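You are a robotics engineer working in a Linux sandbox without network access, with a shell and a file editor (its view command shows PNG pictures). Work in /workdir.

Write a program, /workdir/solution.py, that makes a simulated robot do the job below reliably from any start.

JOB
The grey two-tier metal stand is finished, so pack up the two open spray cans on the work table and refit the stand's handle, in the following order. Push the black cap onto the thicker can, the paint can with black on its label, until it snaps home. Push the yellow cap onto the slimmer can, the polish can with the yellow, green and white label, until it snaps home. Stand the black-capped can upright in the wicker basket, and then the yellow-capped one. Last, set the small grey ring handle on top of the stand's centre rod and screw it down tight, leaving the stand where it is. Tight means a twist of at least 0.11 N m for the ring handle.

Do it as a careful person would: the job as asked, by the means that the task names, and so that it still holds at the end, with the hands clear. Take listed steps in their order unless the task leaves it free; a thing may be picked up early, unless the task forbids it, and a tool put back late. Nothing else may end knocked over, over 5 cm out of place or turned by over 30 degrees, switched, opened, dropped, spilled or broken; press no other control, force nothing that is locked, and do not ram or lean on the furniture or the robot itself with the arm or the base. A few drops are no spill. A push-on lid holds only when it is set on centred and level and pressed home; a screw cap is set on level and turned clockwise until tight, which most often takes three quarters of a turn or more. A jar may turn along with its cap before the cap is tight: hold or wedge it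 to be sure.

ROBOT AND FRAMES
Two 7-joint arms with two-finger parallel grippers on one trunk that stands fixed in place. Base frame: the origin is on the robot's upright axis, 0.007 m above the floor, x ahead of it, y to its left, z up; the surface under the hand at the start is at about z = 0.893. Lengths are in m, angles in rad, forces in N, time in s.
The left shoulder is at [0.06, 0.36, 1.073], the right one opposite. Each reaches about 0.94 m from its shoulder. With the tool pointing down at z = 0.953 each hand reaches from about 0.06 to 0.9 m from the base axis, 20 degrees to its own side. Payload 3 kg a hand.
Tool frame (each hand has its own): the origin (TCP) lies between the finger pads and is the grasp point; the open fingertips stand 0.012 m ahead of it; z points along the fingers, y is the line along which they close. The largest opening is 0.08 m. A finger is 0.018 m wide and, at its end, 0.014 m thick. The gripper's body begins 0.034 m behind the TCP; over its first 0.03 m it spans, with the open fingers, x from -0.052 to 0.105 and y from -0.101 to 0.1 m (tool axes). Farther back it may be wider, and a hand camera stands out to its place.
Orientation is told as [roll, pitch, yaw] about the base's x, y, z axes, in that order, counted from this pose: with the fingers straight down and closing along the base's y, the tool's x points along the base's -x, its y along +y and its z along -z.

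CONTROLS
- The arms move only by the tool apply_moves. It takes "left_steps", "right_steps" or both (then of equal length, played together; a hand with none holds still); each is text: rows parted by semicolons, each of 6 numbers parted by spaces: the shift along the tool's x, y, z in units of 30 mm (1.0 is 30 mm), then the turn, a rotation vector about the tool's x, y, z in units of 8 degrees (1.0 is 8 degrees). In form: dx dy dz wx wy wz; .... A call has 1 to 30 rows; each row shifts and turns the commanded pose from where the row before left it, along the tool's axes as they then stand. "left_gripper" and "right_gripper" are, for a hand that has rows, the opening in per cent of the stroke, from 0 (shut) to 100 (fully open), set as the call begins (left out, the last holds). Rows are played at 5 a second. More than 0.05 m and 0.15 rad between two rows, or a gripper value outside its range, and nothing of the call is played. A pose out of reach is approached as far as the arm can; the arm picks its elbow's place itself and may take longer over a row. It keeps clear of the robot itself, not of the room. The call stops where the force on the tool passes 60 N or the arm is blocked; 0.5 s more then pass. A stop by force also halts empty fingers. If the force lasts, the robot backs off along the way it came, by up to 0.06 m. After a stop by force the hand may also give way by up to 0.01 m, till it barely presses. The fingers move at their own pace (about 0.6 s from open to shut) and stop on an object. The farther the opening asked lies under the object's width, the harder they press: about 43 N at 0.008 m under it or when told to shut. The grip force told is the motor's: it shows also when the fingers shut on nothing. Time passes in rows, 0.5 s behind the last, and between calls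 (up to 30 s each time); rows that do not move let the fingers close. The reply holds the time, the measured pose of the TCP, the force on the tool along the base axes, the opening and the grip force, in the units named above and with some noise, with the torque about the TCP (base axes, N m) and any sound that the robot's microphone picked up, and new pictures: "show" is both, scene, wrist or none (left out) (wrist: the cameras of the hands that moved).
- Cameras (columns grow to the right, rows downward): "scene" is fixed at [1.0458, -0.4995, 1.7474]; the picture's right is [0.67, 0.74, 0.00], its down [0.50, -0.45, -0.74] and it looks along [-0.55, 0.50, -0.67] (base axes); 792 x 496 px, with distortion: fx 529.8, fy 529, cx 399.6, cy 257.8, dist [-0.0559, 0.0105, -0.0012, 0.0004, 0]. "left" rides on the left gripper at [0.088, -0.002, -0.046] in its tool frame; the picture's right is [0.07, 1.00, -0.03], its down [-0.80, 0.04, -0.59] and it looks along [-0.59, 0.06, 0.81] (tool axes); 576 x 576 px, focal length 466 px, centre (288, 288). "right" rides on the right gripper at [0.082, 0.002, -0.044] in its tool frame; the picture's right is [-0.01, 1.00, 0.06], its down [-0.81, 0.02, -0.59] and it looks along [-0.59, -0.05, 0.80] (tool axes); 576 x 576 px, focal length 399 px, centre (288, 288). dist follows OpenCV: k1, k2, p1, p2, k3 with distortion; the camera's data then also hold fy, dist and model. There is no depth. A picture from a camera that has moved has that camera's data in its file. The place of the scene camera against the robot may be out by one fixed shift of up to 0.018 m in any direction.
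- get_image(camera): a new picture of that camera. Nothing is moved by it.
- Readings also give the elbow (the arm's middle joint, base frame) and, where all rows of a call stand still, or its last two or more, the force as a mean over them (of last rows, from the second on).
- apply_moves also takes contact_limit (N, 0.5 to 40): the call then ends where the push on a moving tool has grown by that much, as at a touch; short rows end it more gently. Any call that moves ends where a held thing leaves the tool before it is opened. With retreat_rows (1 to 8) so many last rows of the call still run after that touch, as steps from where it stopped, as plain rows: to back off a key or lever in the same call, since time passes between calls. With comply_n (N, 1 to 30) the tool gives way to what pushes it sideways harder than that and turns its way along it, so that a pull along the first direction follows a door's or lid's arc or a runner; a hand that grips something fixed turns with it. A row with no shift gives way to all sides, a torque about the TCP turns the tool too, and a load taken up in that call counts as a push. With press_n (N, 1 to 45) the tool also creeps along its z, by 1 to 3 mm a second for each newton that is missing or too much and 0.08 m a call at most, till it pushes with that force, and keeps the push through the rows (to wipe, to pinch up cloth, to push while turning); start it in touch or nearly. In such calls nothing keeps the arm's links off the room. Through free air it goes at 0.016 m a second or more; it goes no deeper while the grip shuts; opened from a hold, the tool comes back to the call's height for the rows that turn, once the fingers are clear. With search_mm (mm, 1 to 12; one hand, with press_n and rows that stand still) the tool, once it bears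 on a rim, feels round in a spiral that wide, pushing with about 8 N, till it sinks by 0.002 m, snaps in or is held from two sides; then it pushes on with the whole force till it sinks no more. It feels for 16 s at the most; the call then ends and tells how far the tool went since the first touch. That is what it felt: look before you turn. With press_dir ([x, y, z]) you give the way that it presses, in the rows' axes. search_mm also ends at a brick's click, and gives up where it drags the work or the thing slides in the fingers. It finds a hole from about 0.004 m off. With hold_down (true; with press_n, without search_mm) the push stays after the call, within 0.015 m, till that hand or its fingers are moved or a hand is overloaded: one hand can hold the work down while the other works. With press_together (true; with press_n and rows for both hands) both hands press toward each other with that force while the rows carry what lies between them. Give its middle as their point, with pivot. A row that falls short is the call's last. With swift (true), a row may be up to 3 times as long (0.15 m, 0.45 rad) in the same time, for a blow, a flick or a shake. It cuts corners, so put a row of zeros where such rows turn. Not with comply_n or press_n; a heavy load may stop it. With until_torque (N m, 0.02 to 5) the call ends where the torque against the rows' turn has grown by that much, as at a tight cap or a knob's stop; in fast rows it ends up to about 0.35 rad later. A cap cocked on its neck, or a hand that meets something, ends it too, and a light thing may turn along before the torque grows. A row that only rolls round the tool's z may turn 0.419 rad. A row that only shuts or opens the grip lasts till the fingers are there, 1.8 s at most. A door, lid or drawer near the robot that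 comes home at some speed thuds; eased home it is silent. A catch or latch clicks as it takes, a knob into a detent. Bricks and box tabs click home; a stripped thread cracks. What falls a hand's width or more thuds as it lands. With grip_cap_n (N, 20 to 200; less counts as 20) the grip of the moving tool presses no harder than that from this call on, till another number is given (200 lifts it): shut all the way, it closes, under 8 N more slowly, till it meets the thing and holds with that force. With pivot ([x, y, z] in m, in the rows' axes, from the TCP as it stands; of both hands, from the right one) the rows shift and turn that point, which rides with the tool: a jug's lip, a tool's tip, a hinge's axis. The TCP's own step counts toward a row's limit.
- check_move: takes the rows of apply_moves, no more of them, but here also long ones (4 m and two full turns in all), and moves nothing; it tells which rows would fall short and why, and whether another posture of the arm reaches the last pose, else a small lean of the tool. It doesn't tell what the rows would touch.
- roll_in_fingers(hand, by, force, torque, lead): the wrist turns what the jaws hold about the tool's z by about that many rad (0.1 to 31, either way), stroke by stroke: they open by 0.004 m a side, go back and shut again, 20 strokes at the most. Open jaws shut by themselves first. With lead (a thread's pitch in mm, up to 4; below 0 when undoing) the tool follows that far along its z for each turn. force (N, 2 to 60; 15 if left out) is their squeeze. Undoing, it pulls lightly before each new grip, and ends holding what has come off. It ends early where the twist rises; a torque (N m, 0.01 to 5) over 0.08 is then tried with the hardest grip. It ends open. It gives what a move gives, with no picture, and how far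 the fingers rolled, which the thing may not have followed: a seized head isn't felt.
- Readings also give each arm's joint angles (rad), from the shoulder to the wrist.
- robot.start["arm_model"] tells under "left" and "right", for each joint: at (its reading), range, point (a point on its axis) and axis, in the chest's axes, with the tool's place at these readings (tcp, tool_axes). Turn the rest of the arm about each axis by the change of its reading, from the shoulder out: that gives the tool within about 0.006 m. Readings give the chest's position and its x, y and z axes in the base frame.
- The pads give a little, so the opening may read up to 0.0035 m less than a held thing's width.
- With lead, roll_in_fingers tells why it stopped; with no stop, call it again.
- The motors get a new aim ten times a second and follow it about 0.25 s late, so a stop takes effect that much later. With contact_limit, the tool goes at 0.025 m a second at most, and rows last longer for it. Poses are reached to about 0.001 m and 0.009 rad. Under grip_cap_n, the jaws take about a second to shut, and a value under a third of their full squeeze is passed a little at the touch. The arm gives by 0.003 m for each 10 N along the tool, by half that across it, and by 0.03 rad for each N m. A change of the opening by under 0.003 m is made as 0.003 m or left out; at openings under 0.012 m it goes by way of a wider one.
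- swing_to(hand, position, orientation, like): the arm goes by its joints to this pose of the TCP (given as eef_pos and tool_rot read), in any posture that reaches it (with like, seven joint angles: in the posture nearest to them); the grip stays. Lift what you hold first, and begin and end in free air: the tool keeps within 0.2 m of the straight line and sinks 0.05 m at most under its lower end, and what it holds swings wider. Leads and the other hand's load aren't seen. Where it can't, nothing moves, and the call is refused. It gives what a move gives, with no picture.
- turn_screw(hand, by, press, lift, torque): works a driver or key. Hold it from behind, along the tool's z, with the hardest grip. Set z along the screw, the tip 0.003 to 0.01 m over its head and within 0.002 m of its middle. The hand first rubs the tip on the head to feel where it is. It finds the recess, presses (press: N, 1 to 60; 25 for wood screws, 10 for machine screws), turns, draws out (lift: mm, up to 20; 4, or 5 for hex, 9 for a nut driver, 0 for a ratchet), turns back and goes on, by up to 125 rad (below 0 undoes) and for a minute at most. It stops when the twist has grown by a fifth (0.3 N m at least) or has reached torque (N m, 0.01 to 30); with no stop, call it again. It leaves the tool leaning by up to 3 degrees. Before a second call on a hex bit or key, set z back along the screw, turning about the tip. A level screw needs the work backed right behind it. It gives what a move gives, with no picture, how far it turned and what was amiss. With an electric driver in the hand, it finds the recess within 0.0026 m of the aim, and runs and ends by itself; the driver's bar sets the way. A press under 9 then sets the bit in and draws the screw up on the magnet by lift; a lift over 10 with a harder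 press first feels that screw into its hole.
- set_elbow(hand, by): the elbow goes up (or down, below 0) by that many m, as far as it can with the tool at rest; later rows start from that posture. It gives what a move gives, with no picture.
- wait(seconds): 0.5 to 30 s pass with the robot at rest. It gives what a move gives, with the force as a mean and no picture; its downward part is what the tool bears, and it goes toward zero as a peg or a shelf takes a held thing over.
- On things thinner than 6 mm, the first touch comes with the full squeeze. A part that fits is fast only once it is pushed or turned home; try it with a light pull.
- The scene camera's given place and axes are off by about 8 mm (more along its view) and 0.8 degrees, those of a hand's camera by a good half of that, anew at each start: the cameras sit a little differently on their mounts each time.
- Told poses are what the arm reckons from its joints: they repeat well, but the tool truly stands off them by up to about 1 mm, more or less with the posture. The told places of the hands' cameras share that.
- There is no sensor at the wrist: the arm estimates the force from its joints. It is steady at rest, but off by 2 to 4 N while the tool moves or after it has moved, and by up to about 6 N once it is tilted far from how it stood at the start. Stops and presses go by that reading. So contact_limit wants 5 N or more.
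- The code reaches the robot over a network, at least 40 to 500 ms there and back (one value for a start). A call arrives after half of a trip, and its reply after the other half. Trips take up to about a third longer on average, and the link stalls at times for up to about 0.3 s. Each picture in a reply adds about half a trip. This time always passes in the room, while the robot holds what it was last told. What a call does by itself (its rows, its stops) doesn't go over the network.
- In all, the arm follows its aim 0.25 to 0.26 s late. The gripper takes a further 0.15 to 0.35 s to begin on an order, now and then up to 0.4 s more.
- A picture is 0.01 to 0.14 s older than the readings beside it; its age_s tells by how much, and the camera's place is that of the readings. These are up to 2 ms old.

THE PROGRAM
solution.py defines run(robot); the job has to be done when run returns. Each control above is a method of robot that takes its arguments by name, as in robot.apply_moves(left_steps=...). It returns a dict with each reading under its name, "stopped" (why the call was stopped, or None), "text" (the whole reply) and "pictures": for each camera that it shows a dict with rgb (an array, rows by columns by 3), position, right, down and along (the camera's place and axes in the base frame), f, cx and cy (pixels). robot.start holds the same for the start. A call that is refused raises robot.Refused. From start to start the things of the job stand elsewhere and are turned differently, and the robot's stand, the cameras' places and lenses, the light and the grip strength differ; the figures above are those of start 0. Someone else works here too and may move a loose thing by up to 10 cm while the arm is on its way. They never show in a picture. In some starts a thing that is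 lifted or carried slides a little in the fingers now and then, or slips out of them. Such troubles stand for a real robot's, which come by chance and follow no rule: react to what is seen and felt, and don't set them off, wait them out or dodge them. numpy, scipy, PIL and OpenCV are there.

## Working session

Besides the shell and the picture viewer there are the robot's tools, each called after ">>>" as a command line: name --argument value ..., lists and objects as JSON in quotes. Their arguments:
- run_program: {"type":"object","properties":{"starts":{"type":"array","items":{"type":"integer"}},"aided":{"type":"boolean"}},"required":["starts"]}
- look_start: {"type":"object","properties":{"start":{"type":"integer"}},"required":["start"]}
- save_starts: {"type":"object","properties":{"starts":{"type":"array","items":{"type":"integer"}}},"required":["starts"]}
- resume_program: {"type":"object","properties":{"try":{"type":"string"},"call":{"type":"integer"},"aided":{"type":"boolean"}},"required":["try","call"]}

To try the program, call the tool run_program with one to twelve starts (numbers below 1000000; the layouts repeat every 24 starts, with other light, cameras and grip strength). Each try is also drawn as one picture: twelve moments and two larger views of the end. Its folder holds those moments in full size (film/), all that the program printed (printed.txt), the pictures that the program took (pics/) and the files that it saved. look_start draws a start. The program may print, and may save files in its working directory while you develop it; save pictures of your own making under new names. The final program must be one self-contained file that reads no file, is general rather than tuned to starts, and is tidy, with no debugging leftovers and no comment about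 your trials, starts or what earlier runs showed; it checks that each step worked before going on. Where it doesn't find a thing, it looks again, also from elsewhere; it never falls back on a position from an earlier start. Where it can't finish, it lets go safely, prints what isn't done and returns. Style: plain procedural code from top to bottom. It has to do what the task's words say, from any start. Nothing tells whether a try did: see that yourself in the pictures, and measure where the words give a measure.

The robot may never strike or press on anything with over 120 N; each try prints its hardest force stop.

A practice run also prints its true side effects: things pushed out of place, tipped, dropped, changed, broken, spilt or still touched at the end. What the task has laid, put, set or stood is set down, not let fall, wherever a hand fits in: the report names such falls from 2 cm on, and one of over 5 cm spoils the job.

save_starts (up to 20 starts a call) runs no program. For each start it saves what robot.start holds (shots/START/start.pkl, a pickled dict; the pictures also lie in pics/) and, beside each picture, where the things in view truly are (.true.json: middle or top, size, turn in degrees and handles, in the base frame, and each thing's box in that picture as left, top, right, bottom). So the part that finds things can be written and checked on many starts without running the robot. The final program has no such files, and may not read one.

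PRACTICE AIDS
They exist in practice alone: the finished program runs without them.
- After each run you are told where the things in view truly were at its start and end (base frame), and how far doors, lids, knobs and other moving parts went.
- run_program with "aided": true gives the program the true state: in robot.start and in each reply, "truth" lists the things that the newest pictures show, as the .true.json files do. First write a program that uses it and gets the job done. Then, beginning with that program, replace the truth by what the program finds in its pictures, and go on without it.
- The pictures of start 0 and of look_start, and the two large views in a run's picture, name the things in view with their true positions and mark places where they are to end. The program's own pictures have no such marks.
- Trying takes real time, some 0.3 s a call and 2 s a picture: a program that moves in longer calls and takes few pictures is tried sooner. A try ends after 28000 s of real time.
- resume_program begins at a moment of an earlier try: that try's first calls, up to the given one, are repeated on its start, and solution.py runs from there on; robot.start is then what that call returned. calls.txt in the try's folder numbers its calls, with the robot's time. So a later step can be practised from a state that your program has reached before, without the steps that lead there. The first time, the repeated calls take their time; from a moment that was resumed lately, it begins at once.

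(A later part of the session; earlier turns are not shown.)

```bash
cd /workdir && cat parts/25_room.py parts/30_find.py parts/40_move.py parts/50_look.py
```

```text
# ---------------------------------------------------------------- room and reach

def others(*names):
    return [thing for name, thing in WORLD["things"].items() if name not in names]


def distance_to(thing, points):
    """How far points lie outside a thing; below zero inside it."""
    local = (points - thing["position"]) @ thing["axes"] / thing["scale"]
    height = local[..., 2]
    if thing["name"] == "basket":
        out = np.linalg.norm(np.maximum(np.abs(local[..., :2]) - BASKET_CORE, 0), axis=-1)
        level = np.clip(height, 0.0, 0.123)
        wall = np.hypot(out - 0.013 - 0.16 * level, height - level) - 0.008
        return np.minimum(wall, np.maximum(out - 0.015, height - 0.008))
    out, nearest = np.hypot(local[..., 0], local[..., 1]), np.inf
    for radius, bottom, top in np.array(SHAPES[thing["name"]]["solid"]) / 1000:
        side, end = out - radius, np.maximum(bottom - height, height - top)
        outside = np.hypot(np.maximum(side, 0), np.maximum(end, 0))
        nearest = np.minimum(nearest, outside + np.minimum(np.maximum(side, end), 0))
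    return nearest


def block(low, high, counts, radius=0.0):
    """Balls (x, y, z, radius) on a lattice from one corner to the other."""
    steps = [np.linspace(a, b, count) for a, b, count in zip(low, high, counts)]
    return np.stack(np.meshgrid(*steps, [radius]), axis=-1).reshape(-1, 4)


PALM = block((-0.021, -0.05, -0.034), (0.021, 0.05, -0.034), (7, 15, 1))
HAND_BODY = np.vstack([block((-0.016, -0.093, -0.085), (0.016, 0.093, -0.043), (3, 13, 3), 0.009),
                       block((-0.04, 0, -0.06), (-0.04, 0, -0.06), (1, 1, 1), 0.02),
                       block((0.05, 0, -0.065), (0.05, 0, -0.065), (1, 1, 1), 0.02),
                       block((0.09, 0, -0.055), (0.09, 0, -0.055), (1, 1, 1), 0.023),
                       block((0, 0, -0.24), (0, 0, -0.12), (1, 1, 4), 0.052)])


def hand_balls(opening):
    """The hand and wrist as balls in the tool's frame."""
    inner = opening / 2
    finger = np.vstack([block((-0.009, inner, 0.0), (0.009, inner + 0.014, 0.012), (2, 2, 2)),
                        block((-0.01, inner, -0.03), (0.01, inner + 0.026, -0.015), (2, 3, 2))])
    return np.vstack([finger, finger * [1, -1, 1, 1], HAND_BODY])


def thing_balls(thing):
    """Points on a thing's outside, as balls without size."""
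    rings = [heading(angle) * radius + UP * height
             for radius, bottom, top in np.array(SHAPES[thing["name"]]["solid"][:1]) / 1000
             for height in np.linspace(bottom, top, 2 + int((top - bottom) / 0.025))
             for angle in np.arange(0, 6.2, np.pi / 6)]
    return np.column_stack([to_base(thing, np.array(rings)), np.zeros(len(rings))])


def shoulder(hand):
    reading = STATE["reading"]
    return np.array(reading["chest position"]) + STATE["model"][hand]["point"][0] @ np.array(reading["chest axes"])


def lean_and_spin(hand, position, axes):
    """An orientation as a lean away from straight down and a spin about the upright that the wrist can take."""
    lean = unit(np.cross(-UP, axes[:, 2])) * np.arccos(np.clip(-axes[2, 2], -1, 1))
    middle = bearing(position - 0.2 * axes[:, 2] - shoulder(hand)) + wrist_middle(hand)
    return lean, middle + wrap(bearing(-turn(-lean) @ axes[:, 0]) - middle)


def wrist_middle(hand):
    model = STATE["model"][hand]
    return np.sign(model["axis"][6, 2]) * model["range"][6].mean()


def oriented(lean, spin):
    return turn(lean) @ turn(UP * spin) @ DOWNWARD


def arm_shape(hand, position, axes):
    """The arm as balls with its elbow up, and how far (m) it stays within its reach and its joints' ranges."""
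    upper, lower, start = 0.3266, 0.3928, shoulder(hand)
    lean, spin = lean_and_spin(hand, position, axes)
    back = position - 0.207 * axes[:, 2]
    outward = heading(bearing(back - start))
    wrist = back - 0.088 * turn(lean) @ outward
    span, along, sideways = np.linalg.norm(wrist - start), unit(wrist - start), np.cross(UP, outward)
    ahead = min(upper, (span ** 2 + upper ** 2 - lower ** 2) / (2 * span))
    elbow = start + along * ahead + np.cross(along, sideways) * np.sqrt(max(upper ** 2 - ahead ** 2, 0))
    forearm = unit(wrist - elbow)
    bent_up = np.arctan2(axes[:, 2] @ outward, -axes[2, 2]) - np.arctan2(forearm @ outward, -forearm[2])
    spare = min(0.712 - span, span - 0.26, (wrist - start) @ outward - 0.12, 0.1 * (0.3 - bent_up),
                0.1 * (2.7 - abs(spin - bearing(outward) - wrist_middle(hand))))
    balls = [elbow + 0.05 * side * sideways for side in (-1, 1)]
    balls += [wrist + 0.06 * side * sideways - back_by * forearm for side in (-1, 1) for back_by in (0.0, 0.08)]
    balls += [wrist + share * (elbow - wrist) for share in (0.0, 0.2, 0.4, 0.6, 0.8)]
    return np.column_stack([balls, np.full(len(balls), 0.058)]), spare


def placed(balls, position, axes):
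    return np.column_stack([position + balls[:, :3] @ axes.T, balls[:, 3]])


def whole_arm(hand):
    return np.vstack([placed(HAND_BODY[::2], *pose(hand)), arm_shape(hand, *pose(hand))[0]])


def margins(hand, poses, balls, things, other_arm=True):
    """For each pose of a hand, the gap between it and all around it, and its spare reach.

    balls are the hand and its load in the tool's frame. Fingertips and loads may come down to the table.
    The table beyond the stand is taken to be full of tall things.
    """
    arms, spare = zip(*[arm_shape(hand, *at) for at in poses])
    both = np.array([np.vstack([placed(balls, *at), arm]) for at, arm in zip(poses, arms)])
    points, radii = both[..., :3], both[..., 3]
    above = points[..., 2] - WORLD["table"]
    gaps = [np.where(radii > 0, above, 0.03 + 8 * above)] + [distance_to(thing, points) for thing in things]
    if "stand" in WORLD["things"]:
        beyond = max(0.6, WORLD["things"]["stand"]["position"][1] + 0.16)
        gaps.append(np.maximum(np.maximum(beyond - points[..., 1], 0.3 - points[..., 0]), above - 0.55))
    gap = (np.min(gaps, axis=0) - radii).min(axis=1)
    if other_arm:
        other, few = whole_arm(HANDS[hand == "left"]), both[:, ::-2]
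        apart = np.linalg.norm(few[:, :, None, :3] - other[:, :3], axis=-1) - few[:, :, None, 3] - other[:, 3]
        gap = np.minimum(gap, apart.min(axis=(1, 2)) - 0.02)
    return gap, np.array(spare)


def between(hand, start, end, step, sweep):
    """Poses on the straight way from start to end, with the end but not the start."""
    (lean, spin), (end_lean, end_spin) = lean_and_spin(hand, *start), lean_and_spin(hand, *end)
    angle = np.linalg.norm(end_lean - lean) + abs(end_spin - spin)
    count = int(np.ceil(max(1.0, np.linalg.norm(end[0] - start[0]) / step, angle / sweep)))
    return [(start[0] + k * (end[0] - start[0]), oriented(lean + k * (end_lean - lean), spin + k * (end_spin - spin)))
            for k in np.arange(1, count + 1) / count]


def detours(start, end):
    """Pairs of places by which to go from start to end, the shorter and lower ways first."""
    top = max(start[2], end[2])
    ways = [(start, end)] + [(start + UP * (level - start[2]), end + UP * (level - end[2]))
                             for level in top + np.arange(0, 0.42, 0.03)]
    chance = np.random.default_rng(0)
    for size in np.linspace(0.03, 0.22, 260):
        first, last = (place + size * (chance.normal(size=3) * [1, 1, 0] + UP * chance.uniform(0, 1.6))
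                       for place in (start, end))
        ways.append([(first, last), (first, first), (last, last), (first, end + (first - end) * UP)][len(ways) % 4])
    return sorted(ways, key=lambda way: np.linalg.norm(np.diff([start, *way, end], axis=0) * [1, 1, 2], axis=1).sum())


def route(hand, start, end, balls, things):
    """Poses that lead a hand from start to end with room to spare, or None."""
    (first_gap, last_gap), spare = margins(hand, [start, end], balls, things)
    for room in (0.03, 0.012):
        for first, last in detours(start[0], end[0]):
            stops = [start, (first, start[1]), (last, end[1]), end]
            for leg in (1, 0, 2):
                poses = between(hand, stops[leg], stops[leg + 1], 0.025, 0.25)
                gaps, spares = margins(hand, poses, balls, things)
                gone, left = (np.array([np.linalg.norm(at[0] - tip[0]) for at in poses]) for tip in (start, end))
                needed = np.minimum(room, np.minimum(first_gap + 0.1 * gone, last_gap + 0.1 * left) - 0.006)
                needed = np.maximum(needed, min(first_gap, last_gap, 0.006) - 0.001)
                if np.any(gaps < needed) or spares.min() < min(0.0, spare.min()):
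                    break
            else:
                return stops[1:]
    return None


# ---------------------------------------------------------------- finding things

WORK_AREA = np.array([[0.28, -0.85], [1.15, 0.6]])


def edge_maps(view, weights, slack):
    """For eight directions, how well each pixel lies within slack pixels of an edge that stands out."""
    tones = view["tones"] * weights
    dx, dy = (cv2.Sobel(tones, cv2.CV_32F, k, 1 - k, scale=0.125) for k in (1, 0))
    xx, xy, yy = (np.einsum("ijk,ijk->ij", a, b) for a, b in ((dx, dx), (dx, dy), (dy, dy)))
    slopes = [np.sqrt(np.abs(xx * c * c + 2 * xy * c * s + yy * s * s))
              for c, s, _ in (heading(k * np.pi / 8).tolist() for k in range(8))]
    maps = [cv2.dilate(edge_strength(blur(slopes[k] - slopes[k - 4], 0.8)), disc(slack)) for k in range(8)]
    clutter = cv2.blur(sum(maps) / 8, (31, 31))
    return [(strength - clutter) * view["open"] for strength in maps]


def tile_scores(guess, view, maps, tile):
    """How well the guess's outline meets the view's edges at each spot of a small tile of the table."""
    middle = tile.mean(axis=(0, 1))
    placed = dict(guess, position=guess["position"] + middle)
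    points, _, normals = whole_outline(placed, view)
    some = np.linspace(0, len(points) - 1, 56).astype(int)
    facing = np.round(np.arctan2(normals[some, 1], normals[some, 0]) * 8 / np.pi).astype(int) % 8
    local = ((to_base(placed, points[some]) - view["position"]) @ view["axes"]).astype(np.float32)
    local = local[:, None, None] + ((tile - middle) @ view["axes"]).astype(np.float32)
    pixels = local[..., :2] * (view["f"] / np.maximum(local[..., 2:], 0.02)) + view["centre"].astype(np.float32)
    return sum(sample(maps[k], pixels[facing == k]).sum(axis=0) for k in np.unique(facing)) / len(some)


def scan(guesses, views, areas, count, step):
    """Slide the guesses over areas of the table; for each area, the few places where one meets the most edges."""
    grids = [level_grid(area[0], area[1], step, 0.0) for area in areas]
    scores = [np.zeros((len(guesses), len(views)) + grid.shape[:2], np.float32) for grid in grids]
    middle = to_base(guesses[0], UP * SHAPES[guesses[0]["name"]]["height"] / 2) * UP
    for v, view in enumerate(views):
        maps = None
        for grid, score in zip(grids, scores):
            for row, column in np.ndindex(*(-(-side // 30) for side in grid.shape[:2])):
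                cells = np.s_[30 * row:30 * row + 30, 30 * column:30 * column + 30]
                if not sample(view["open"], project(view, grid[cells][::3, ::3] + middle)).any():
                    continue
                if maps is None:
                    slack = 0.6 * step * view["f"] / max((view["position"] - middle)[2], 0.15)
                    maps = edge_maps(view, tone_weights(guesses[0]), int(max(slack, 1)))
                for g, guess in enumerate(guesses):
                    score[g, v][cells] = tile_scores(guess, view, maps, grid[cells])
    found = []
    for grid, score in zip(grids, scores):
        score = np.sort(score, axis=1)[:, -4:].mean(axis=1)
        best = score.max(axis=0)
        peaks = np.argwhere((best == ndimage.maximum_filter(best, 11)) & (best > 0.02))
        for row, column in sorted(peaks, key=lambda cell: -best[tuple(cell)])[:count]:
            guess = guesses[score[:, row, column].argmax()]
            found.append(dict(guess, position=guess["position"] + grid[row, column]))
    return found


def around(position, distance):
    return position[:2] + np.array([[-distance], [distance]])


def colour_share(thing, views):
    """How much of the thing's telling band has its colour, in the views that show it best."""
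    if "colour" not in SHAPES[thing["name"]]:
        return 1.0
    colour, low, high = SHAPES[thing["name"]]["colour"]
    shares = [0.0]
    for view in views:
        towards = bearing((view["position"] - thing["position"]) @ thing["axes"])
        band = [heading(towards + angle) * (SHAPES[thing["name"]]["radius"] - 0.002) + UP * height
                for angle in np.linspace(-1, 1, 7) for height in np.linspace(low, high, 4)]
        pixels = project(view, to_base(thing, np.array(band)))
        tones, seen = sample(view["tones"], pixels), sample(view["open"], pixels) > 0.99
        right = tones[:, 1] > 0.5 if colour == "yellow" else (tones[:, 0] < -0.35) & (tones[:, 1] < 0.2)
        if seen.mean() > 0.3:
            shares.append(right[seen].mean())
    return np.mean(sorted(shares)[-max(1, len(shares) // 3):])


def merit(thing, views):
    """How surely a fitted thing is what it is taken for, from 0 to 1."""
    likely_size = np.all(np.abs(thing["scale"] - 1) < 0.16)
    return backing(thing, (len(views) + 3) // 4) * min(1.0, 0.2 + 1.2 * colour_share(thing, views)) * likely_size


def flat_ring(place, direction):
    """The ring as it lies on the table, its thick hub raising that side a little."""
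    hub = unit(heading(direction) + 0.087 * UP)
    return make_thing("ring", [place[0], place[1], WORLD["table"] + 0.0055], frame(UP - hub[2] * hub, hub))


def find_standing(name, views, area=WORK_AREA, scale=None):
    """Candidates for a thing in its usual way of standing or lying on the table, best first."""
    guess = make_thing(name, UP * WORLD["table"], scale=1.0 if scale is None else scale)
    variants, free = [guess], SLIDE
    if name == "ring":
        variants, free = [flat_ring((0, 0), angle) for angle in np.arange(0, 6.2, 0.13)], SLIDE + SPIN
        guess = variants[0]
    elif scale is None:
        variants, free = [dict(guess, scale=size * np.ones(3)) for size in np.arange(0.9, 1.11, 0.02)], SLIDE + SIZE
    places = [around(rough["position"], 0.015) for rough in scan([guess], views, [area], 5, 0.004)]
    found = [fit_outline(fine, views, free, (0.003, 0.003, 0.002, 0.002))
             for fine in scan(variants, views, places, 1, 0.0015)]
    found = [dict(thing, merit=merit(thing, views)) for thing in found if has_room(thing)]
    return sorted(found, key=lambda thing: -thing["merit"])


def has_room(thing):
    """Whether a candidate stands clear of the things that are known to be there."""
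    middle = to_base(thing, UP[None] * SHAPES[thing["name"]]["height"] / 2)
    return all(distance_to(other, middle)[0] > 0.005 for other in others(thing["name"]))


def find_basket(views):
    """The basket with its size and tilt, from where the views agree on wicker; None if they show none."""
    step = 0.005
    grid = level_grid((0.2, -1.0), (1.2, 0.4), step, WORLD["table"] + 0.11)
    pixels = [project(view, grid) for view in views]
    seen = np.array([sample(view["open"], spots) for view, spots in zip(views, pixels)])
    wicker = np.array([sample(view["tones"], spots)[..., 3] for view, spots in zip(views, pixels)])
    labels, count = ndimage.label((wicker * seen).sum(axis=0) > 0.6 * seen.sum(axis=0) + 0.2)
    if not count:
        return None
    cells = grid[labels == 1 + np.argmax(np.bincount(labels.ravel())[1:])][:, :2]
    middle, sides, degrees = cv2.minAreaRect(cells.astype(np.float32))
    if min(sides) < 0.12:
        return None
    along = np.radians(degrees) + np.pi / 2 * (sides[1] > sides[0])
    size = [np.clip(max(sides) / 0.36, 0.9, 1.1), np.clip(min(sides) / 0.245, 0.9, 1.1), 1.0]
    return fit_basket(make_thing("basket", [*middle, WORLD["table"]], frame(UP, heading(along)), size), views)


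def fit_basket(basket, views):
    """Fit the basket's rim; its depth then follows from its lowest corner resting on the table."""
    basket = fit_outline(basket, views, SLIDE + SPIN + SIDES, (0.05, 0.04, 0.03))
    basket = fit_outline(basket, views, SLIDE + RISE + TILT + SPIN + SIDES, (0.03, 0.025, 0.02, 0.015, 0.01, 0.008))
    normal, rim = basket["axes"][:, 2], to_base(basket, UP * SHAPES["basket"]["height"])
    foot = WORLD["table"] + np.abs(basket["axes"][2, :2]) @ (BASKET_CORE + 0.01)
    depth = (rim[2] - foot) / normal[2]
    return dict(basket, position=rim - depth * normal, merit=backing(basket, (len(views) + 3) // 4),
                scale=np.append(basket["scale"][:2], depth / SHAPES["basket"]["height"]))


# ---------------------------------------------------------------- moving

def act(control, **arguments):
    STATE["reading"] = getattr(STATE["robot"], control)(**arguments)
    return STATE["reading"]


def rows_through(hand, stops, step, sweep):
    """Rows that take the hand from where it is through these poses."""
    poses = [pose(hand)]
    for stop in stops:
        poses += between(hand, poses[-1], stop, step, sweep)
    return [np.concatenate([(b[0] - a[0]) @ a[1] / 0.03, turn_between(a[1], b[1]) @ a[1] / np.radians(8)])
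            for a, b in zip(poses, poses[1:])]


def still(count):
    return [np.zeros(6)] * count


def play(rows, **options):
    """Play rows for one or both hands, in as many calls as it takes, up to the first stop."""
    length = max(len(some) for some in rows.values())
    for first in range(0, length, 30):
        steps = {hand + "_steps": "; ".join(" ".join("%.5f" % value for value in row)
                                            for row in (some + still(length - len(some)))[first:first + 30])
                 for hand, some in rows.items()}
        if act("apply_moves", **steps, **options)["stopped"]:
            break
    return STATE["reading"]


def move(hand, *stops, step=0.035, sweep=0.13, **options):
    return play({hand: rows_through(hand, stops, step, sweep)}, **options)


def shifted(at, shift):
    return at[0] + shift, at[1]


def backed(at, distance):
    return shifted(at, -distance * at[1][:, 2])


def set_fingers(hand, opening):
    """Open or shut the fingers and wait for them; gives the opening that they reach."""
    play({hand: still(1)}, **{hand + "_gripper": min(100.0, 100 * opening / 0.08)})
    return read(hand, "width")


def in_frame(thing, at):
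    """A thing as it lies in a frame with this pose."""
    return dict(thing, position=(thing["position"] - at[0]) @ at[1], axes=at[1].T @ thing["axes"])


def from_frame(thing, at):
    return dict(thing, position=at[0] + at[1] @ thing["position"], axes=at[1] @ thing["axes"])


def tool_for(held, goal):
    """The tool's pose that brings a thing, as it lies in the hand, to the pose of goal."""
    axes = goal["axes"] @ held["axes"].T
    return goal["position"] - axes @ held["position"], axes


def held_thing(hand):
    return from_frame(STATE["held"][hand], pose(hand))


def loaded_hand(hand):
    load = [thing_balls(STATE["held"][hand])] if hand in STATE["held"] else []
    return np.vstack([hand_balls(read(hand, "width"))] + load)


def check_load(hand):
    """Give up the step if what the hand held is gone."""
    if hand in STATE["held"]:
        if STATE["reading"]["stopped"]:
            act("wait", seconds=0.5)
        if read(hand, "width") < 0.5 * STATE["held"][hand]["width"]:
            thing = held_thing(hand)
            del STATE["held"][hand]
            WORLD["lost"][thing["name"]] = thing
            raise RuntimeError("the %s slipped out of the fingers" % thing["name"])


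def go(hand, *stops, **options):
    """Move through free air, and give up the step unless the hand arrives with its load."""
    stopped = move(hand, *stops, **options)["stopped"]
    check_load(hand)
    if stopped:
        raise RuntimeError("the %s hand was stopped: %s" % (hand, stopped))
    position, axes = pose(hand)
    if np.linalg.norm(position - stops[-1][0]) > 0.012 or np.linalg.norm(turn_between(axes, stops[-1][1])) > 0.08:
        raise RuntimeError("the %s hand did not reach its place" % hand)


def in_reach(hand, stops):
    """Whether the arm itself says that it can follow these poses."""
    rows = rows_through(hand, stops, 0.3, 0.5)
    text = "; ".join(" ".join("%.5f" % value for value in row) for row in rows[:30])
    return "fall short" not in STATE["robot"].check_move(**{hand + "_steps": text})["text"]


def travel(hand, choices):
    """Go round all obstacles to the first of the choices that can be reached, and tell which it was.

    A choice is a list of poses: the hand goes to the first, and must be able to go on through the rest.
    """
    for index, poses in enumerate(choices[:12]):
        stops = route(hand, pose(hand), poses[0], loaded_hand(hand), others())
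        if stops and in_reach(hand, stops + poses[1:]):
            go(hand, *stops, step=0.025 if hand in STATE["held"] else 0.04)
            return index
    raise RuntimeError("the %s hand finds no free way" % hand)


# ---------------------------------------------------------------- looking

# Poses high above the table from which the two cameras see all of it: x, y, height, lean ahead, spin.
SURVEY = {"left": [(0.36, 0.4, 0.52, -0.1, 0.0), (0.5, 0.44, 0.52, 0.0, -1.2), (0.66, 0.32, 0.49, 0.7, -3.0),
                   (0.6, 0.12, 0.48, 0.3, -0.8), (0.42, 0.05, 0.48, 0.0, 0.9)],
          "right": [(0.4, -0.1, 0.48, 0.0, 0.7), (0.6, -0.55, 0.5, 0.35, 1.5), (0.64, -0.36, 0.48, 0.75, 2.9),
                    (0.4, -0.52, 0.52, -0.1, 0.0), (0.46, -0.26, 0.5, -0.15, -0.8)]}


def high_pose(x, y, height, lean, spin):
    return np.array([x, y, WORLD["table"] + height]), oriented([0, -lean, 0], spin)


def park(hand):
    rest = high_pose(0.34, 1.15 * shoulder(hand)[1], 0.5, 0.0, 0.0)
    if np.linalg.norm(pose(hand)[0] - rest[0]) > 0.02:
        travel(hand, [[rest]])


def look(*hands):
    """Views from these hands as they stand, at rest."""
    pictures = play({hand: still(1) for hand in hands}, show="wrist")["pictures"]
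    return [make_view(hand, pictures[hand]) for hand in hands]


def past_load(view):
    """The view without the pixels that the thing in its own hand covers."""
    view = dict(view, open=view["open"].copy())
    if view["hand"] in STATE["held"]:
        load = held_thing(view["hand"])
        points = whole_outline(load, view)[0]
        cover(view, to_base(load, points + 0.002 * unit(points - points.mean(axis=0))))
    return view


def effort(hand, at):
    """How awkward a pose is for the arm, and how far it has to turn for it."""
    lean, spin = lean_and_spin(hand, *at)
    outward = heading(bearing(at[0] - shoulder(hand)))
    ahead, aside = np.cross(UP, lean) @ outward, lean @ outward
    twist = abs(spin - bearing(outward) - wrist_middle(hand))
    return (max(0.5 * ahead, -1.2 * ahead) + abs(aside) + 0.03 * twist ** 2
            + 0.05 * abs(spin - lean_and_spin(hand, *pose(hand))[1]))


def point_camera(hand, target, eyes):
    """Bring the camera to the handiest of these places, facing target."""
    poses = [tool_for(STATE["mount"][hand], {"position": eye, "axes": frame(target - eye, heading(roll))})
             for eye in eyes for roll in np.arange(0.1, 6.3, np.pi / 6)]
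    gaps, spares = margins(hand, poses, loaded_hand(hand), others())
    poses = [at for at, gap, spare in zip(poses, gaps, spares) if gap > 0.028 and spare > 0]
    poses.sort(key=lambda at: effort(hand, at) + np.linalg.norm(at[0] - pose(hand)[0]))
    travel(hand, [[at] for at in poses])


def survey():
    """Views of the whole table from both hands."""
    views = []
    for stops in zip(SURVEY["left"], SURVEY["right"]):
        rows = {hand: rows_through(hand, [high_pose(*stop)], 0.04, 0.14) + still(1) for hand, stop in zip(HANDS, stops)}
        reply = play(rows, show="wrist")
        if reply["stopped"]:
            raise RuntimeError("the look round the table was stopped: %s" % reply["stopped"])
        views += [make_view(hand, reply["pictures"][hand]) for hand in HANDS]
    return views


def remember(thing):
    WORLD["things"][thing["name"]] = thing
    WORLD["lost"].pop(thing["name"], None)
    return thing


def lose(name):
    WORLD["lost"][name] = WORLD["things"].pop(name)


def first_look():
    """Measure the table and the cameras, and find the things of the job and the paint tin."""
    views = [make_view(hand, STATE["reading"]["pictures"][hand]) for hand in HANDS] + survey()
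    if not calibrate(views):
        raise RuntimeError("the table's height could not be measured")
    for view in views[-2:]:
        STATE["mount"][view["hand"]] = in_frame({key: view[key] for key in ("position", "axes")}, pose(view["hand"]))
    basket = find_basket(views)
    if basket:
        remember(basket)
    for name in ("stand", "tin", "yellow can", "black can", "yellow cap", "black cap", "ring"):
        can = WORLD["things"].get(name.replace("cap", "can"))
        found = find_standing(name, views, scale=can["scale"] if can else 1.0 if name == "stand" else None)
        if found and found[0]["merit"] > 0.55:
            remember(found[0])


def refit(thing, views):
    """The thing fitted anew near its known pose, or None if the views don't show it there."""
    if thing["name"] == "ring":
        fitted = fit_outline(thing, views, SLIDE + SPIN, (0.003, 0.002, 0.002, 0.0015))
    else:
        fitted = fit_outline(thing, views, SLIDE, (0.005, 0.004, 0.003, 0.002))
    fitted["merit"] = backing(fitted, 1)
    return fitted if fitted["merit"] > 0.4 else None


def known(name):
    if name not in WORLD["things"]:
        raise RuntimeError("the %s was not found" % name)
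    return WORLD["things"][name]


def measure_basket():
    """Look down into the basket from over its corners, which shows how it leans."""
    basket = known("basket")
    middle, views = to_base(basket, UP * 0.12), []
    for corner in ((1, 1), (1, -1), (-1, -1), (-1, 1)):
        offset = basket["axes"] @ np.append(np.multiply(corner, 0.1), 0)
        inward = heading(bearing(shoulder("right") - middle))
        eyes = [middle + offset + UP * height + inward * nearer for height in (0.34, 0.4) for nearer in (0.03, 0.08)]
        point_camera("right", middle, eyes)
        views += look("right")
    basket = find_basket(views)
    if not basket:
        raise RuntimeError("the basket was not found")
    return remember(basket)
```

```bash
cd /workdir && cat parts/60_handle.py parts/70_cans.py parts/80_ring.py parts/90_job.py; cat dev/trace.py dev/resume.py dev/l.sh dev/mk.sh dev/pv.py; cat tmp/x.py
```

```text
# ---------------------------------------------------------------- taking and setting down

def axis_grip(thing, tilt):
    """The tool's pose in the frame of a can or cap, leaning by tilt from its axis and as deep as the palm allows."""
    axes, top = oriented([0, -tilt, 0], 0.0), size_of(thing, "height")
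    alone = dict(thing, position=np.zeros(3), axes=np.eye(3))
    deepest, shallowest = np.multiply((0.05, 0.031) if "cap" not in thing["name"] else (0.029, 0.012), thing["scale"][2])
    places = [(deepest - depth + 4 * back, UP * (top - depth) - back * axes[:, 2])
              for depth in np.arange(deepest, shallowest, -0.001) for back in (0.0, 0.002, 0.004, 0.006)]
    for _, position in sorted(places, key=lambda place: place[0]):
        if distance_to(alone, placed(PALM, position, axes)[:, :3]).min() > 0.0025:
            break
    return position, axes


def spun(thing, count=24):
    """A round thing in the poses that look the same."""
    return [dict(thing, axes=thing["axes"] @ turn(UP * 2 * np.pi * k / count)) for k in range(count)]


def ways_to_hold(hand, held, places, opening, things):
    """Costs and poses, cheapest first, in which the open hand fits round a thing at any of these places."""
    poses = [tool_for(held, place) for place in places]
    poses = [at for at in poses if at[1][2, 2] < 0.05 and arm_shape(hand, *at)[1] > 0]
    if not poses:
        return []
    near = [at for pose_ in poses for at in (pose_, backed(pose_, 0.04), backed(pose_, 0.08), shifted(pose_, UP * 0.02))]
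    gaps, spares = (np.reshape(part, (-1, 4)).min(axis=1) for part in margins(hand, near, hand_balls(opening), things, False))
    ways = [(effort(hand, at) + 60 * max(0.025 - gap, 0) + 15 * max(0.03 - spare, 0), at)
            for at, gap, spare in zip(poses, gaps, spares) if gap > 0.005 and spare > 0]
    return sorted(ways, key=lambda way: way[0])


def free_spots(thing, reach=0.75, count=3):
    """A few places on the bare table near a thing, with room round them, within this reach of the right shoulder."""
    spots = level_grid((0.4, -0.4), (0.85, 0.2), 0.02, WORLD["table"]).reshape(-1, 3)
    spots = spots[np.linalg.norm(spots[:, None] - WORLD["bare"], axis=2).min(axis=1) < 0.04]
    room = np.min([distance_to(other, spots + UP * height) + 0.04 * (size_of(other, "height") < 0.07)
                   for other in others(thing["name"]) for height in (0.0, 0.08, 0.13)], axis=0)
    stretch = np.maximum(np.linalg.norm((spots - shoulder("right"))[:, :2], axis=1) - reach, 0)
    worth = np.minimum(room, 0.14) - 2 * stretch - 0.3 * np.linalg.norm(spots - thing["position"], axis=1)
    chosen = []
    for k in np.argsort(-worth):
        if room[k] > 0.06 and all(np.linalg.norm(spots[k] - spot) > 0.06 for spot in chosen):
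            chosen.append(spots[k])
    return chosen[:count]


def grip_plans(thing, goals, hands, tilts, besides=()):
    """Ways to take a can or cap so that it can be brought to one of the goals, cheapest first."""
    plans = []
    for tilt in np.radians(tilts):
        held = in_frame(dict(thing, position=np.zeros(3), axes=np.eye(3)), axis_grip(thing, tilt))
        for hand in hands:
            picks = ways_to_hold(hand, held, spun(thing), 0.08, others(thing["name"]))
            for rank, goal in enumerate(goals if picks else []):
                puts = ways_to_hold(hand, held, spun(goal), 0.08, others(thing["name"], *besides))
                if puts:
                    plans += [{"cost": cost + puts[0][0] + 0.2 * rank, "hand": hand, "pose": at, "goal": goal,
                               "opening": 0.08, "width": 2 * size_of(thing, "radius")} for cost, at in picks[:3]]
                    break
    return sorted(plans, key=lambda plan: plan["cost"])


def let_go(hand, opening=0.08, distance=0.08):
    """Open the hand and draw it back; what it held is taken to stay where it is."""
    if hand in STATE["held"]:
        remember(held_thing(hand))
        del STATE["held"][hand]
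    set_fingers(hand, opening)
    move(hand, backed(pose(hand), distance), step=0.015)


def take(name, plans):
    """Take a thing by the first plan that can be reached, after a last look at it; gives that plan."""
    hand = plans[0]["hand"]
    plans = [plan for plan in plans if plan["hand"] == hand]
    park(HANDS[hand == "left"])
    if read(hand, "width") < 0.075:
        set_fingers(hand, 0.08)
    plan = plans[travel(hand, [[backed(plan["pose"], 0.085), plan["pose"]] for plan in plans])]
    expected = known(name)
    thing = refit(expected, look(hand))
    if not thing:
        lose(name)
        raise RuntimeError("the %s is not where it was" % name)
    remember(thing)
    at = tool_for(in_frame(expected, plan["pose"]), thing)
    go(hand, backed(at, 0.07), step=0.01, **{hand + "_gripper": 100 * plan["opening"] / 0.08})
    go(hand, at, step=0.01, contact_limit=12)
    width = set_fingers(hand, 0.0)
    if not -0.01 < width - plan["width"] < 0.004 or width < 0.003:
        let_go(hand, plan["opening"])
        lose(name)
        raise RuntimeError("the fingers did not close on the %s as they should" % name)
    held = in_frame(WORLD["things"].pop(name), at)
    STATE["held"][hand] = dict(held, width=width)
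    return plan


def measure_load(hand, views):
    """See how the load lies in the hand now; gives how far it has slid since it was last seen."""
    held, at = STATE["held"][hand], pose(hand)
    views, down = [in_frame(view, at) for view in views], -UP @ at[1]
    guesses = [from_frame(held, (down * slid, turn([0, swing, 0])))
               for slid in np.arange(0, 0.03, 0.002) for swing in (0.0, -0.1, 0.1)]
    seen = fit_best(guesses, views, (0, 2), (0.003, 0.003, 0.002, 0.002))
    seen = fit_outline(seen, views, (0, 1, 2, 4), (0.002, 0.002, 0.0015))
    grip = -held["position"] @ held["axes"] / held["scale"]
    slid = np.linalg.norm(to_base(seen, grip)) + 0.03 * np.linalg.norm(turn_between(held["axes"], seen["axes"]))
    if backing(seen, 1) < 0.35 or slid < 0.004:
        return 0.0
    STATE["held"][hand] = seen
    return slid


def touch_down(hand, at, beyond=0.006):
    """Lower the load gently to a pose and a little beyond; tells how far above that pose it met something."""
    for _ in range(3):
        stopped = move(hand, shifted(at, -UP * beyond), step=0.002, contact_limit=6)["stopped"]
        check_load(hand)
        if not stopped or pose(hand)[0][2] < at[0][2] + 0.004 or read(hand, "contact_force")[2] > 5:
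            break
    return pose(hand)[0][2] - at[0][2] if stopped else None


def set_down(hand, places, opening=0.08, beyond=0.006):
    """Carry the load to the handiest of these poses, lower it till it stands, and let go."""
    ways = [at for _, at in ways_to_hold(hand, STATE["held"][hand], places, opening, others())]
    at = ways[travel(hand, [[shifted(at, UP * (0.008 + beyond)), at] for at in ways])]
    if touch_down(hand, at, beyond) is None:
        raise RuntimeError("the %s found nothing to stand on" % STATE["held"][hand]["name"])
    let_go(hand, opening)


def lift(hand, height=0.014):
    go(hand, shifted(pose(hand), UP * height), step=0.005)


def bring_near(name):
    """Stand a can or cap upright on a free spot near the right hand."""
    thing = known(name)
    goals = [dict(thing, position=spot, axes=np.eye(3)) for spot in free_spots(thing)]
    plans = grip_plans(thing, goals, HANDS, (-75, -60, -45, -30, 30, 45, 60, 75))
    if not plans:
        raise RuntimeError("no hand can get at the %s" % name)
    plan = take(name, plans)
    lift(plan["hand"])
    set_down(plan["hand"], spun(plan["goal"]))
    check_standing(plan["hand"], plan["goal"])


def check_standing(hand, goal):
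    thing = refit(goal, look(hand))
    if not thing:
        lose(goal["name"])
        raise RuntimeError("the %s does not stand where it was set" % goal["name"])
    remember(thing)


# ---------------------------------------------------------------- the cans

def seated_cap(colour):
    """The cap as it sits on its can."""
    can = known(colour + " can")
    rise = (SHAPES[colour + " capped can"]["height"] - SHAPES[colour + " cap"]["height"]) * can["scale"][2]
    return make_thing(colour + " cap", can["position"] + UP * rise, scale=can["scale"])


def capping_plans(colour):
    over = seated_cap(colour)
    over["position"] += UP * 0.04
    return grip_plans(known(colour + " cap"), [over], ("right",), (0, 15, 30), (colour + " can",))


def press(hand, force, rows, **options):
    return play({hand: rows}, press_n=force, press_dir=(-UP @ pose(hand)[1]).tolist(), **options)


def fetch_cap(colour):
    """Take the cap, first bringing the can or the cap to a better place if the hand could not join them."""
    for name in (colour + " can", colour + " cap"):
        if not capping_plans(colour):
            bring_near(name)
    take(colour + " cap", capping_plans(colour))
    lift("right")


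def over_can(hand, colour):
    """Carry the cap over its can and look at both; gives the tool's pose for the seated cap."""
    name = colour + " can"
    ways = [at for _, at in ways_to_hold(hand, STATE["held"][hand], spun(seated_cap(colour)), 0.08, others(name))]
    travel(hand, [[shifted(at, UP * 0.06), at] for at in ways])
    views = look(hand)
    measure_load(hand, views)
    can = refit(known(name), [past_load(views[0])])
    if not can:
        lose(name)
        raise RuntimeError("the %s is not where it was" % name)
    remember(can)
    level = frame(UP, held_thing(hand)["axes"][:, 0])
    return tool_for(STATE["held"][hand], dict(seated_cap(colour), axes=level))


def cap_can(colour):
    hand = "right"
    if hand not in STATE["held"]:
        fetch_cap(colour)
    at = over_can(hand, colour)
    go(hand, shifted(at, UP * 0.035), step=0.01)
    move(hand, shifted(at, UP * 0.012), step=0.005, contact_limit=6)
    touch_down(hand, at)
    snapped = "snap" in press(hand, 45, still(12))["text"]
    press(hand, 1, still(10))
    del STATE["held"][hand]
    let_go(hand)
    if not snapped:
        raise RuntimeError("the %s cap did not snap home" % colour)
    remember(dict(WORLD["things"].pop(colour + " can"), name=colour + " capped can"))
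    check_standing(hand, known(colour + " capped can"))


def basket_places(can, basket):
    """Where a can may stand on the basket's floor."""
    downhill = -1.0 if basket["axes"][2, 0] > 0 else 1.0
    spots = [to_base(basket, np.array([downhill * along, 0, 0.008])) for along in (0.075, -0.03, -0.075, 0.03)]
    spots = [spot for spot in spots if all(np.linalg.norm((spot - other["position"])[:2]) > 0.09
                                           for other in others("basket", can["name"]))]
    return [dict(can, position=spot, axes=basket["axes"]) for spot in spots]


def pack_can(colour):
    name, hand = colour + " capped can", "right"
    basket = measure_basket()
    can = known(name)
    plan = take(name, grip_plans(can, basket_places(can, basket), (hand,), (0, 15, 30)))
    lift(hand)
    set_down(hand, spun(plan["goal"]), beyond=0.015)
    check_standing(hand, known(name))


# ---------------------------------------------------------------- the ring handle

HUB_OPENING, WIRE_OPENING = 0.036, 0.024
# How the ring lies in the hand that pinches the top of its loop, with the hub pointing along the fingers.
PINCHED = {"position": np.array([0.0, 0.0, RING_RADIUS - 0.002]), "axes": frame([0, 1, 0], UP)}


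def flat_grip(ring, spot, direction):
    """The tool pointing down at a spot of the lying ring, with its fingertips just clear of what that lies on."""
    position = np.append(to_base(ring, spot)[:2], ring["position"][2] + 0.008)
    return position, frame(-UP, ring["axes"] @ heading(direction))


def hub_plans(ring):
    held = in_frame(ring, flat_grip(ring, np.array([0.038, 0, 0]), 0.0))
    return [{"cost": cost, "hand": "right", "pose": at, "opening": HUB_OPENING, "width": 0.016}
            for cost, at in ways_to_hold("right", held, [ring], HUB_OPENING, others("ring"))]


def lay_ring_ready():
    """Take the ring by its wire and lay it where the right hand has room to take its hub."""
    ring, plans = known("ring"), []
    goals = [flat_ring(spot, angle) for spot in free_spots(ring, 0.68, 2) for angle in np.arange(0, 6.2, np.pi / 8)]
    goals = sorted(((plan["cost"], goal) for goal in goals for plan in hub_plans(goal)), key=lambda pair: pair[0])[:8]
    for hand, angle, side in itertools.product(HANDS, np.radians(np.arange(60, 301, 15)), (-1, 1)):
        held = in_frame(ring, flat_grip(ring, RING_RADIUS * heading(angle), angle + side * np.pi / 2))
        for cost, at in ways_to_hold(hand, held, [ring], WIRE_OPENING, others("ring")):
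            plans += [{"cost": cost + more + later + 0.2 * np.linalg.norm(turn_between(ring["axes"], goal["axes"])),
                       "hand": hand, "pose": at, "goal": goal, "opening": WIRE_OPENING, "width": 0.007}
                      for later, goal in goals for more, _ in ways_to_hold(hand, held, [goal], WIRE_OPENING, others("ring"))]
    plan = take("ring", sorted(plans, key=lambda plan: plan["cost"]))
    lift(plan["hand"])
    set_down(plan["hand"], [plan["goal"]], WIRE_OPENING, 0.004)
    check_standing(plan["hand"], plan["goal"])


def measure_ring(hand, views):
    """See from both hands how the ring lies in the one that holds it."""
    held, at = STATE["held"][hand], pose(hand)
    views, down = [in_frame(view, at) for view in views], -UP @ at[1]
    guesses = [from_frame(held, (down * slid, turn([0, swing, 0])))
               for slid in np.arange(0, 0.015, 0.002) for swing in sorted(np.arange(-0.6, 0.61, 0.06), key=abs)]
    seen = fit_best(guesses, views, SLIDE + RISE + TILT + SPIN, (0.003, 0.002, 0.002, 0.0015, 0.0015))
    if backing(seen, 1) < 0.3:
        raise RuntimeError("the ring can't be made out in the %s hand" % hand)
    STATE["held"][hand] = seen
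    return held_thing(hand)


def hand_over():
    """The right hand shows the ring by its hub, and the left pinches the top of its loop."""
    places = [(np.array([x, y, WORLD["table"] + height]), frame([0, 1, -1], [0, -1, -1]))
              for height in (0.2, 0.26, 0.32) for x in (0.43, 0.37, 0.5) for y in (-0.05, 0.0, -0.1)]
    pinches = [tool_for(PINCHED, from_frame(STATE["held"]["right"], at)) for at in places]
    rooms = [margins(hand, poses, hand_balls(0.04), others(), False)
             for hand, ats in (("right", places), ("left", pinches)) for poses in (ats, [backed(at, 0.08) for at in ats])]
    good = np.all([(gaps > 0.025) & (spares > 0) for gaps, spares in rooms], axis=0)
    travel("right", [[at] for at, fine in zip(places, good) if fine])
    set_fingers("left", 0.04)
    travel("left", [[backed(tool_for(PINCHED, held_thing("right")), 0.09)]])
    at = tool_for(PINCHED, measure_ring("right", look(*HANDS)))
    go("left", backed(at, 0.04), step=0.015)
    go("left", at, step=0.01, contact_limit=10)
    width = set_fingers("left", 0.0)
    if not 0.003 < width < 0.01:
        let_go("left", 0.04)
        raise RuntimeError("the left hand missed the ring")
    STATE["held"]["left"] = dict(STATE["held"].pop("right"), width=width, **PINCHED)
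    let_go("right", HUB_OPENING, 0.1)
    measure_ring("left", look(*HANDS))


def on_rod(hand):
    """The tool's pose that sets the ring's hub upright on the stand's rod."""
    ring = held_thing(hand)
    flat = unit(ring["axes"][:, 2] * [1, 1, 0])
    top = to_base(known("stand"), UP * SHAPES["stand"]["height"])
    return tool_for(STATE["held"][hand], {"position": top + UP * HUB_END, "axes": frame(flat, -UP)})


def set_ring_on():
    hand = "left"
    top = to_base(known("stand"), UP * SHAPES["stand"]["height"])
    outward = bearing(top - shoulder(hand))
    poses = [(top + UP * (HUB_END + RING_RADIUS + 0.02), oriented([0, 0, 0], outward + spin)) for spin in (1.0, 0.5, 0.0)]
    travel(hand, [[at] for at in poses])
    towards = bearing(shoulder("right") - top)
    point_camera("right", top + UP * 0.02, [top + heading(towards + angle) * away + UP * height
                                            for angle in (-0.4, 0, 0.4) for away in (0.26, 0.32, 0.4) for height in (0.1, 0.16)])
    views = look(*HANDS)
    measure_ring(hand, views)
    stand = refit(known("stand"), views)
    if not stand:
        lose("stand")
        raise RuntimeError("the stand is not where it was")
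    remember(stand)
    at = on_rod(hand)
    go(hand, shifted(at, UP * 0.01), step=0.005, sweep=0.05)
    if touch_down(hand, at, 0.005) is None:
        raise RuntimeError("the ring missed the rod")
    look(*HANDS)


def roll(hand, angle, sweep, **options):
    """Turn the tool clockwise about the stand's rod; gives how far it turned."""
    start, axis = pose(hand), known("stand")["position"]
    stops = [(axis + turn(-UP * part) @ (start[0] - axis), turn(-UP * part) @ start[1])
             for part in np.linspace(0, angle, int(abs(angle) / sweep) + 2)[1:]]
    move(hand, *stops, sweep=1.0, **options)
    return lean_and_spin(hand, *start)[1] - lean_and_spin(hand, *pose(hand))[1]


def screw_ring():
    hand = "left"
    for stroke in range(8):
        press(hand, 15, still(4))
        turned = roll(hand, np.pi, 0.11, press_n=15, until_torque=0.25)
        stopped = STATE["reading"]["stopped"]
        if stopped:
            roll(hand, 0.3, 0.03, press_n=15, until_torque=0.25)
        press(hand, 1, still(6))
        if stopped:
            break
        set_fingers(hand, 0.08)
        roll(hand, -np.pi, 0.14)
        set_fingers(hand, 0.0)
    del STATE["held"][hand]
    let_go(hand, distance=0.03)
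    look(*HANDS)


def fit_ring():
    if not STATE["held"]:
        if not any(plan["cost"] < 1.2 for plan in hub_plans(known("ring"))):
            lay_ring_ready()
        take("ring", hub_plans(known("ring")))
        lift("right")
    if "right" in STATE["held"]:
        hand_over()
    set_ring_on()
    screw_ring()


# ---------------------------------------------------------------- the job

def run(robot):
    STATE.update(robot=robot, reading=robot.start)
    STATE["model"] = {hand: {key: np.array(value) for key, value in robot.start["arm_model"][hand].items()}
                      for hand in HANDS}
    first_look()
    for colour in ("black", "yellow"):
        cap_can(colour)
    for colour in ("black", "yellow"):
        pack_can(colour)
    fit_ring()
    for hand in HANDS:
        park(hand)


# ================= dev tracing (not part of the final program)
import pickle as _pk, time as _tm, traceback as _tb, sys as _sys, re as _re
_LOG=open('log.txt','w'); _N={'call':0,'pic':0,'truth':{}}
np.set_printoptions(precision=4,suppress=True,linewidth=220)
def _log(*a): print(*a,file=_LOG,flush=True)
def _f(v,k=1000): return '['+' '.join('%.0f'%(x*k) for x in np.ravel(v))+']'
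def _g(v,k=1000): return '['+' '.join('%.1f'%(x*k) for x in np.ravel(v))+']'
def _truths(r):
    T={}
    for t in r.get('truth',[]) or []:
        n=t['name']
        if n=='lid': n='black cap' if t['size'][2]/t['size'][0]<0.85 else 'yellow cap'
        if 'top' in t: n='floor'
        T[{'spray can':'black can','furniture polish can':'yellow can','two-tier stand':'stand','wicker basket':'basket','ring handle':'ring','white paint lid':'tin'}.get(n,n)]=t
    return T
def _who():
    f=_sys._getframe(2); names=[]
    while f and f.f_code.co_name!='run':
        if f.f_code.co_name not in('play','move','act','w','<listcomp>'): names.append(f.f_code.co_name)
        f=f.f_back
    return '<'.join(names[:3])
_act=act
def act(control,**a):
    r=_act(control,**a); _N['call']+=1
    hs=[h for h in HANDS if h+'_steps' in a or a.get('hand')==h] or list(STATE['held']) or ['right']
    extra=[l.split(';')[0].replace('stopped in row','STOP').replace('the force on the tool changed by as much as was asked','touch')[:150] if l.startswith('stopped') else l[:150] for l in r['text'].split('\n') if not l.startswith(('left_','right_','chest','t:')) and 'joints allow' not in l]
    if r.get('pictures'):
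        _N['truth'].update(_truths(r)); _N['pic']+=1
        _pk.dump({'reading':r,'world':WORLD,'state':{k:v for k,v in STATE.items() if k not in('robot','reading')}},open('p%03d.pkl'%_N['call'],'wb'))
    for h in hs[-1:] if len(hs)>1 else hs:
        _log('%3d t%.0f %s %s'%(_N['call'],r['t'],_who(),h[0]),_f(r[h+'_eef_pos']),_f(r[h+'_tool_rot'],57.3),'F',_f(r[h+'_contact_force'],1),'Tz%.2f w%.1f'%(r[h+'_wrist_torque'][2],1000*r[h+'_width']),'q',_f(r[h+'_joint angles'],10),*extra)
    return r
def _err(th):
    n=th['name'].replace('capped ',''); t=_N['truth'].get(n)
    if not t: return ''
    if n=='basket': return 'err'+_g(to_base(th,UP*0.008)-_N['truth']['floor']['top'])+' tilt %.1f/%s'%(np.degrees(np.arccos(th['axes'][2,2])),t['tilt'])
    c=to_base(th,np.array([0.0065,0,0]) if n=='ring' else UP*SHAPES[n]['height']/2)
    return 'err'+_g(c-t['centre'])+' tilt %.1f/%s'%(np.degrees(np.arccos(np.clip(-th['axes'][2,0] if n=='ring' else th['axes'][2,2],-1,1))),t['tilt'])
def _desc(th): return 'None' if not th else '%s %s m%.2f s%.3f %s'%(th['name'],_f(th['position']),th.get('merit',-1),th['scale'][2],_err(th))
def _wrap(name,after):
    if name not in globals(): return
    f=globals()[name]
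    def w(*a,**k):
        t=_tm.process_time(); r=f(*a,**k); s=after(r,*a); t=_tm.process_time()-t
        if s or t>3: _log('      %s:'%name,s,'(%.1fs)'%t if t>1 else '')
        return r
    globals()[name]=w
_wrap('remember',lambda r,*a:_desc(r))
_wrap('backing',lambda r,th,*a:'%s %.2f'%(th['name'],r) if r<0.5 and _sys._getframe(2).f_code.co_name=='refit' else '')
def _reach(r,*a):
    _N['call']+=1
    return '' if r else 'NO'
_wrap('in_reach',_reach)
_wrap('route',lambda r,*a:'' if r else 'NO')
_wrap('grip_plans',lambda r,th,*a:'%s n%d '%(th['name'],len(r))+(' '.join('%s c%.1f t%.0f'%(p['hand'][0],p['cost'],np.degrees(np.arccos(-p['pose'][1][2,2]-1e-12))*-np.sign(p['pose'][1][2,0])) for p in r[:2])))
def _held(r,hand,*a):
    h=STATE['held'][hand]
    return '%s %s sup %s | '%(r if np.isscalar(r) else '',_g(h['position']),np.round(h.get('support',0),2))+_desc(held_thing(hand))
_wrap('measure_load',_held); _wrap('measure_ring',_held)
_run=run
def run(robot):
    _N['truth'].update(_truths(robot.start))
    try: _run(robot)
    except RuntimeError as e: _log('ERROR',e); print(e)
    except Exception: _log(_tb.format_exc()[-900:]); print(_tb.format_exc()[-150:])
    _log('cpu %.0f'%_tm.process_time())
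# usage: resume.py rundir picture-call  -> writes tmp/state.py that restores WORLD/STATE as of that picture
import sys,glob,pickle,base64,zlib
d=sorted(glob.glob('/workdir/runs/*%s'%sys.argv[1]))[-1]
p=pickle.load(open('%s/p%03d.pkl'%(d,int(sys.argv[2])),'rb'))
b=base64.b64encode(zlib.compress(pickle.dumps((p['world'],p['state']))))
open('/workdir/tmp/state.py','w').write('''
def _restore(robot):
    import base64,zlib
    w,s=_pk.loads(zlib.decompress(base64.b64decode(%r)))
    WORLD.update(w); STATE.update(s,robot=robot,reading=robot.start)
def _t(*names,cam='right'):
    T=_truths(STATE['robot'].get_image(camera=cam))
    _log('         TRUE',*['%%s %%s tilt %%s yaw %%s'%%(n,_f(T[n]['centre']),T[n]['tilt'],T[n]['yaw']) for n in names if n in T])
    return T
'''%b)
#!/bin/bash
# usage: l.sh rundir [from [to]] : compact log
d=$(ls -d /workdir/runs/*$1 | tail -1)
awk -v a=${2:-0} -v b=${3:-9999} '{ if ($1 ~ /^[0-9]+$/) n=$1; if (n>=a && n<=b) print }' $d/log.txt | if [ -z "$Q" ]; then sed 's/ q \[[^]]*\]//'; else cat; fi | sed 's/^ *//; s/-0\([] ]\)/0\1/g' | grep -v "${X:-^$}"
#!/bin/bash
cd /workdir; cat parts/*.py dev/trace.py "$@" > solution.py; python3 -m py_compile solution.py
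# usage: pv.py rundir cols scale call[:hand] ...   draws the pictures of those calls with the outlines of the known things
from data import *
def restore(d,n):
    p=pickle.load(open('%s/p%03d.pkl'%(d,n),'rb')); WORLD.update(p['world']); STATE.update(p['state'],reading=p['reading'])
    return {h:make_view(h,q) for h,q in p['reading']['pictures'].items() if h in HANDS}
def rundir(s): return sorted(glob.glob('/workdir/runs/*%s'%s))[-1]
def over(v,things,tag=''):
    im=np.ascontiguousarray(v['rgb'][...,::-1]); im=np.clip(im*min(2.5,110/im.mean()),0,255).astype(np.uint8)
    cv2.drawContours(im,cv2.findContours((v['open']<0.5).astype(np.uint8),cv2.RETR_LIST,cv2.CHAIN_APPROX_NONE)[0],-1,(0,255,0),1)
    for th in things:
        for q in outline(th,v)[1]: cv2.circle(im,tuple(q.round().astype(int).tolist()),2,(0,0,255),-1)
    im=np.ascontiguousarray(im[::-1,::-1]); cv2.putText(im,tag,(5,565),0,0.9,(0,255,0),2); return im
if __name__=='__main__':
    ims=[]; d=rundir(sys.argv[1])
    for a in sys.argv[4:]:
        if 'start' in a: d=rundir(a); continue
        n,_,hh=a.partition(':')
        for h,v in restore(d,int(n)).items():
            if h.startswith(hh): ims.append(over(v,list(WORLD['things'].values())+[held_thing(k) for k in STATE['held']],a+h[0]))
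    mont(ims,'/workdir/tmp/a.png',int(sys.argv[2]),float(sys.argv[3]))
def _run(robot):
    _restore(robot); h='right'
    T=_t('black can','black cap'); _log(pose(h)[0], (pose(h)[0]-T['black can']['centre'])@pose(h)[1][:,1])
    for w in (0.074,0.071,0.068,0.065):
        r=play({h:still(3)},right_gripper=100*w/0.08); _t('black can','black cap')
    for k in range(8):
        r=play({h:[np.r_[(UP*0.0007)@pose(h)[1]/0.03,0,0,0]]+still(3)})
        if 'pop' in r['text']: return
    _t('black can','black cap')
    for s in (0.004,0.016,0.03):
        r=move(h,shifted(pose(h),UP*s),step=0.04); _t('black can','black cap')
        if 'pop' in r['text']: return
        move(h,shifted(pose(h),-UP*s),step=0.002)
    set_fingers(h,0);  act('wait',seconds=2); _t('black can','black cap')
```

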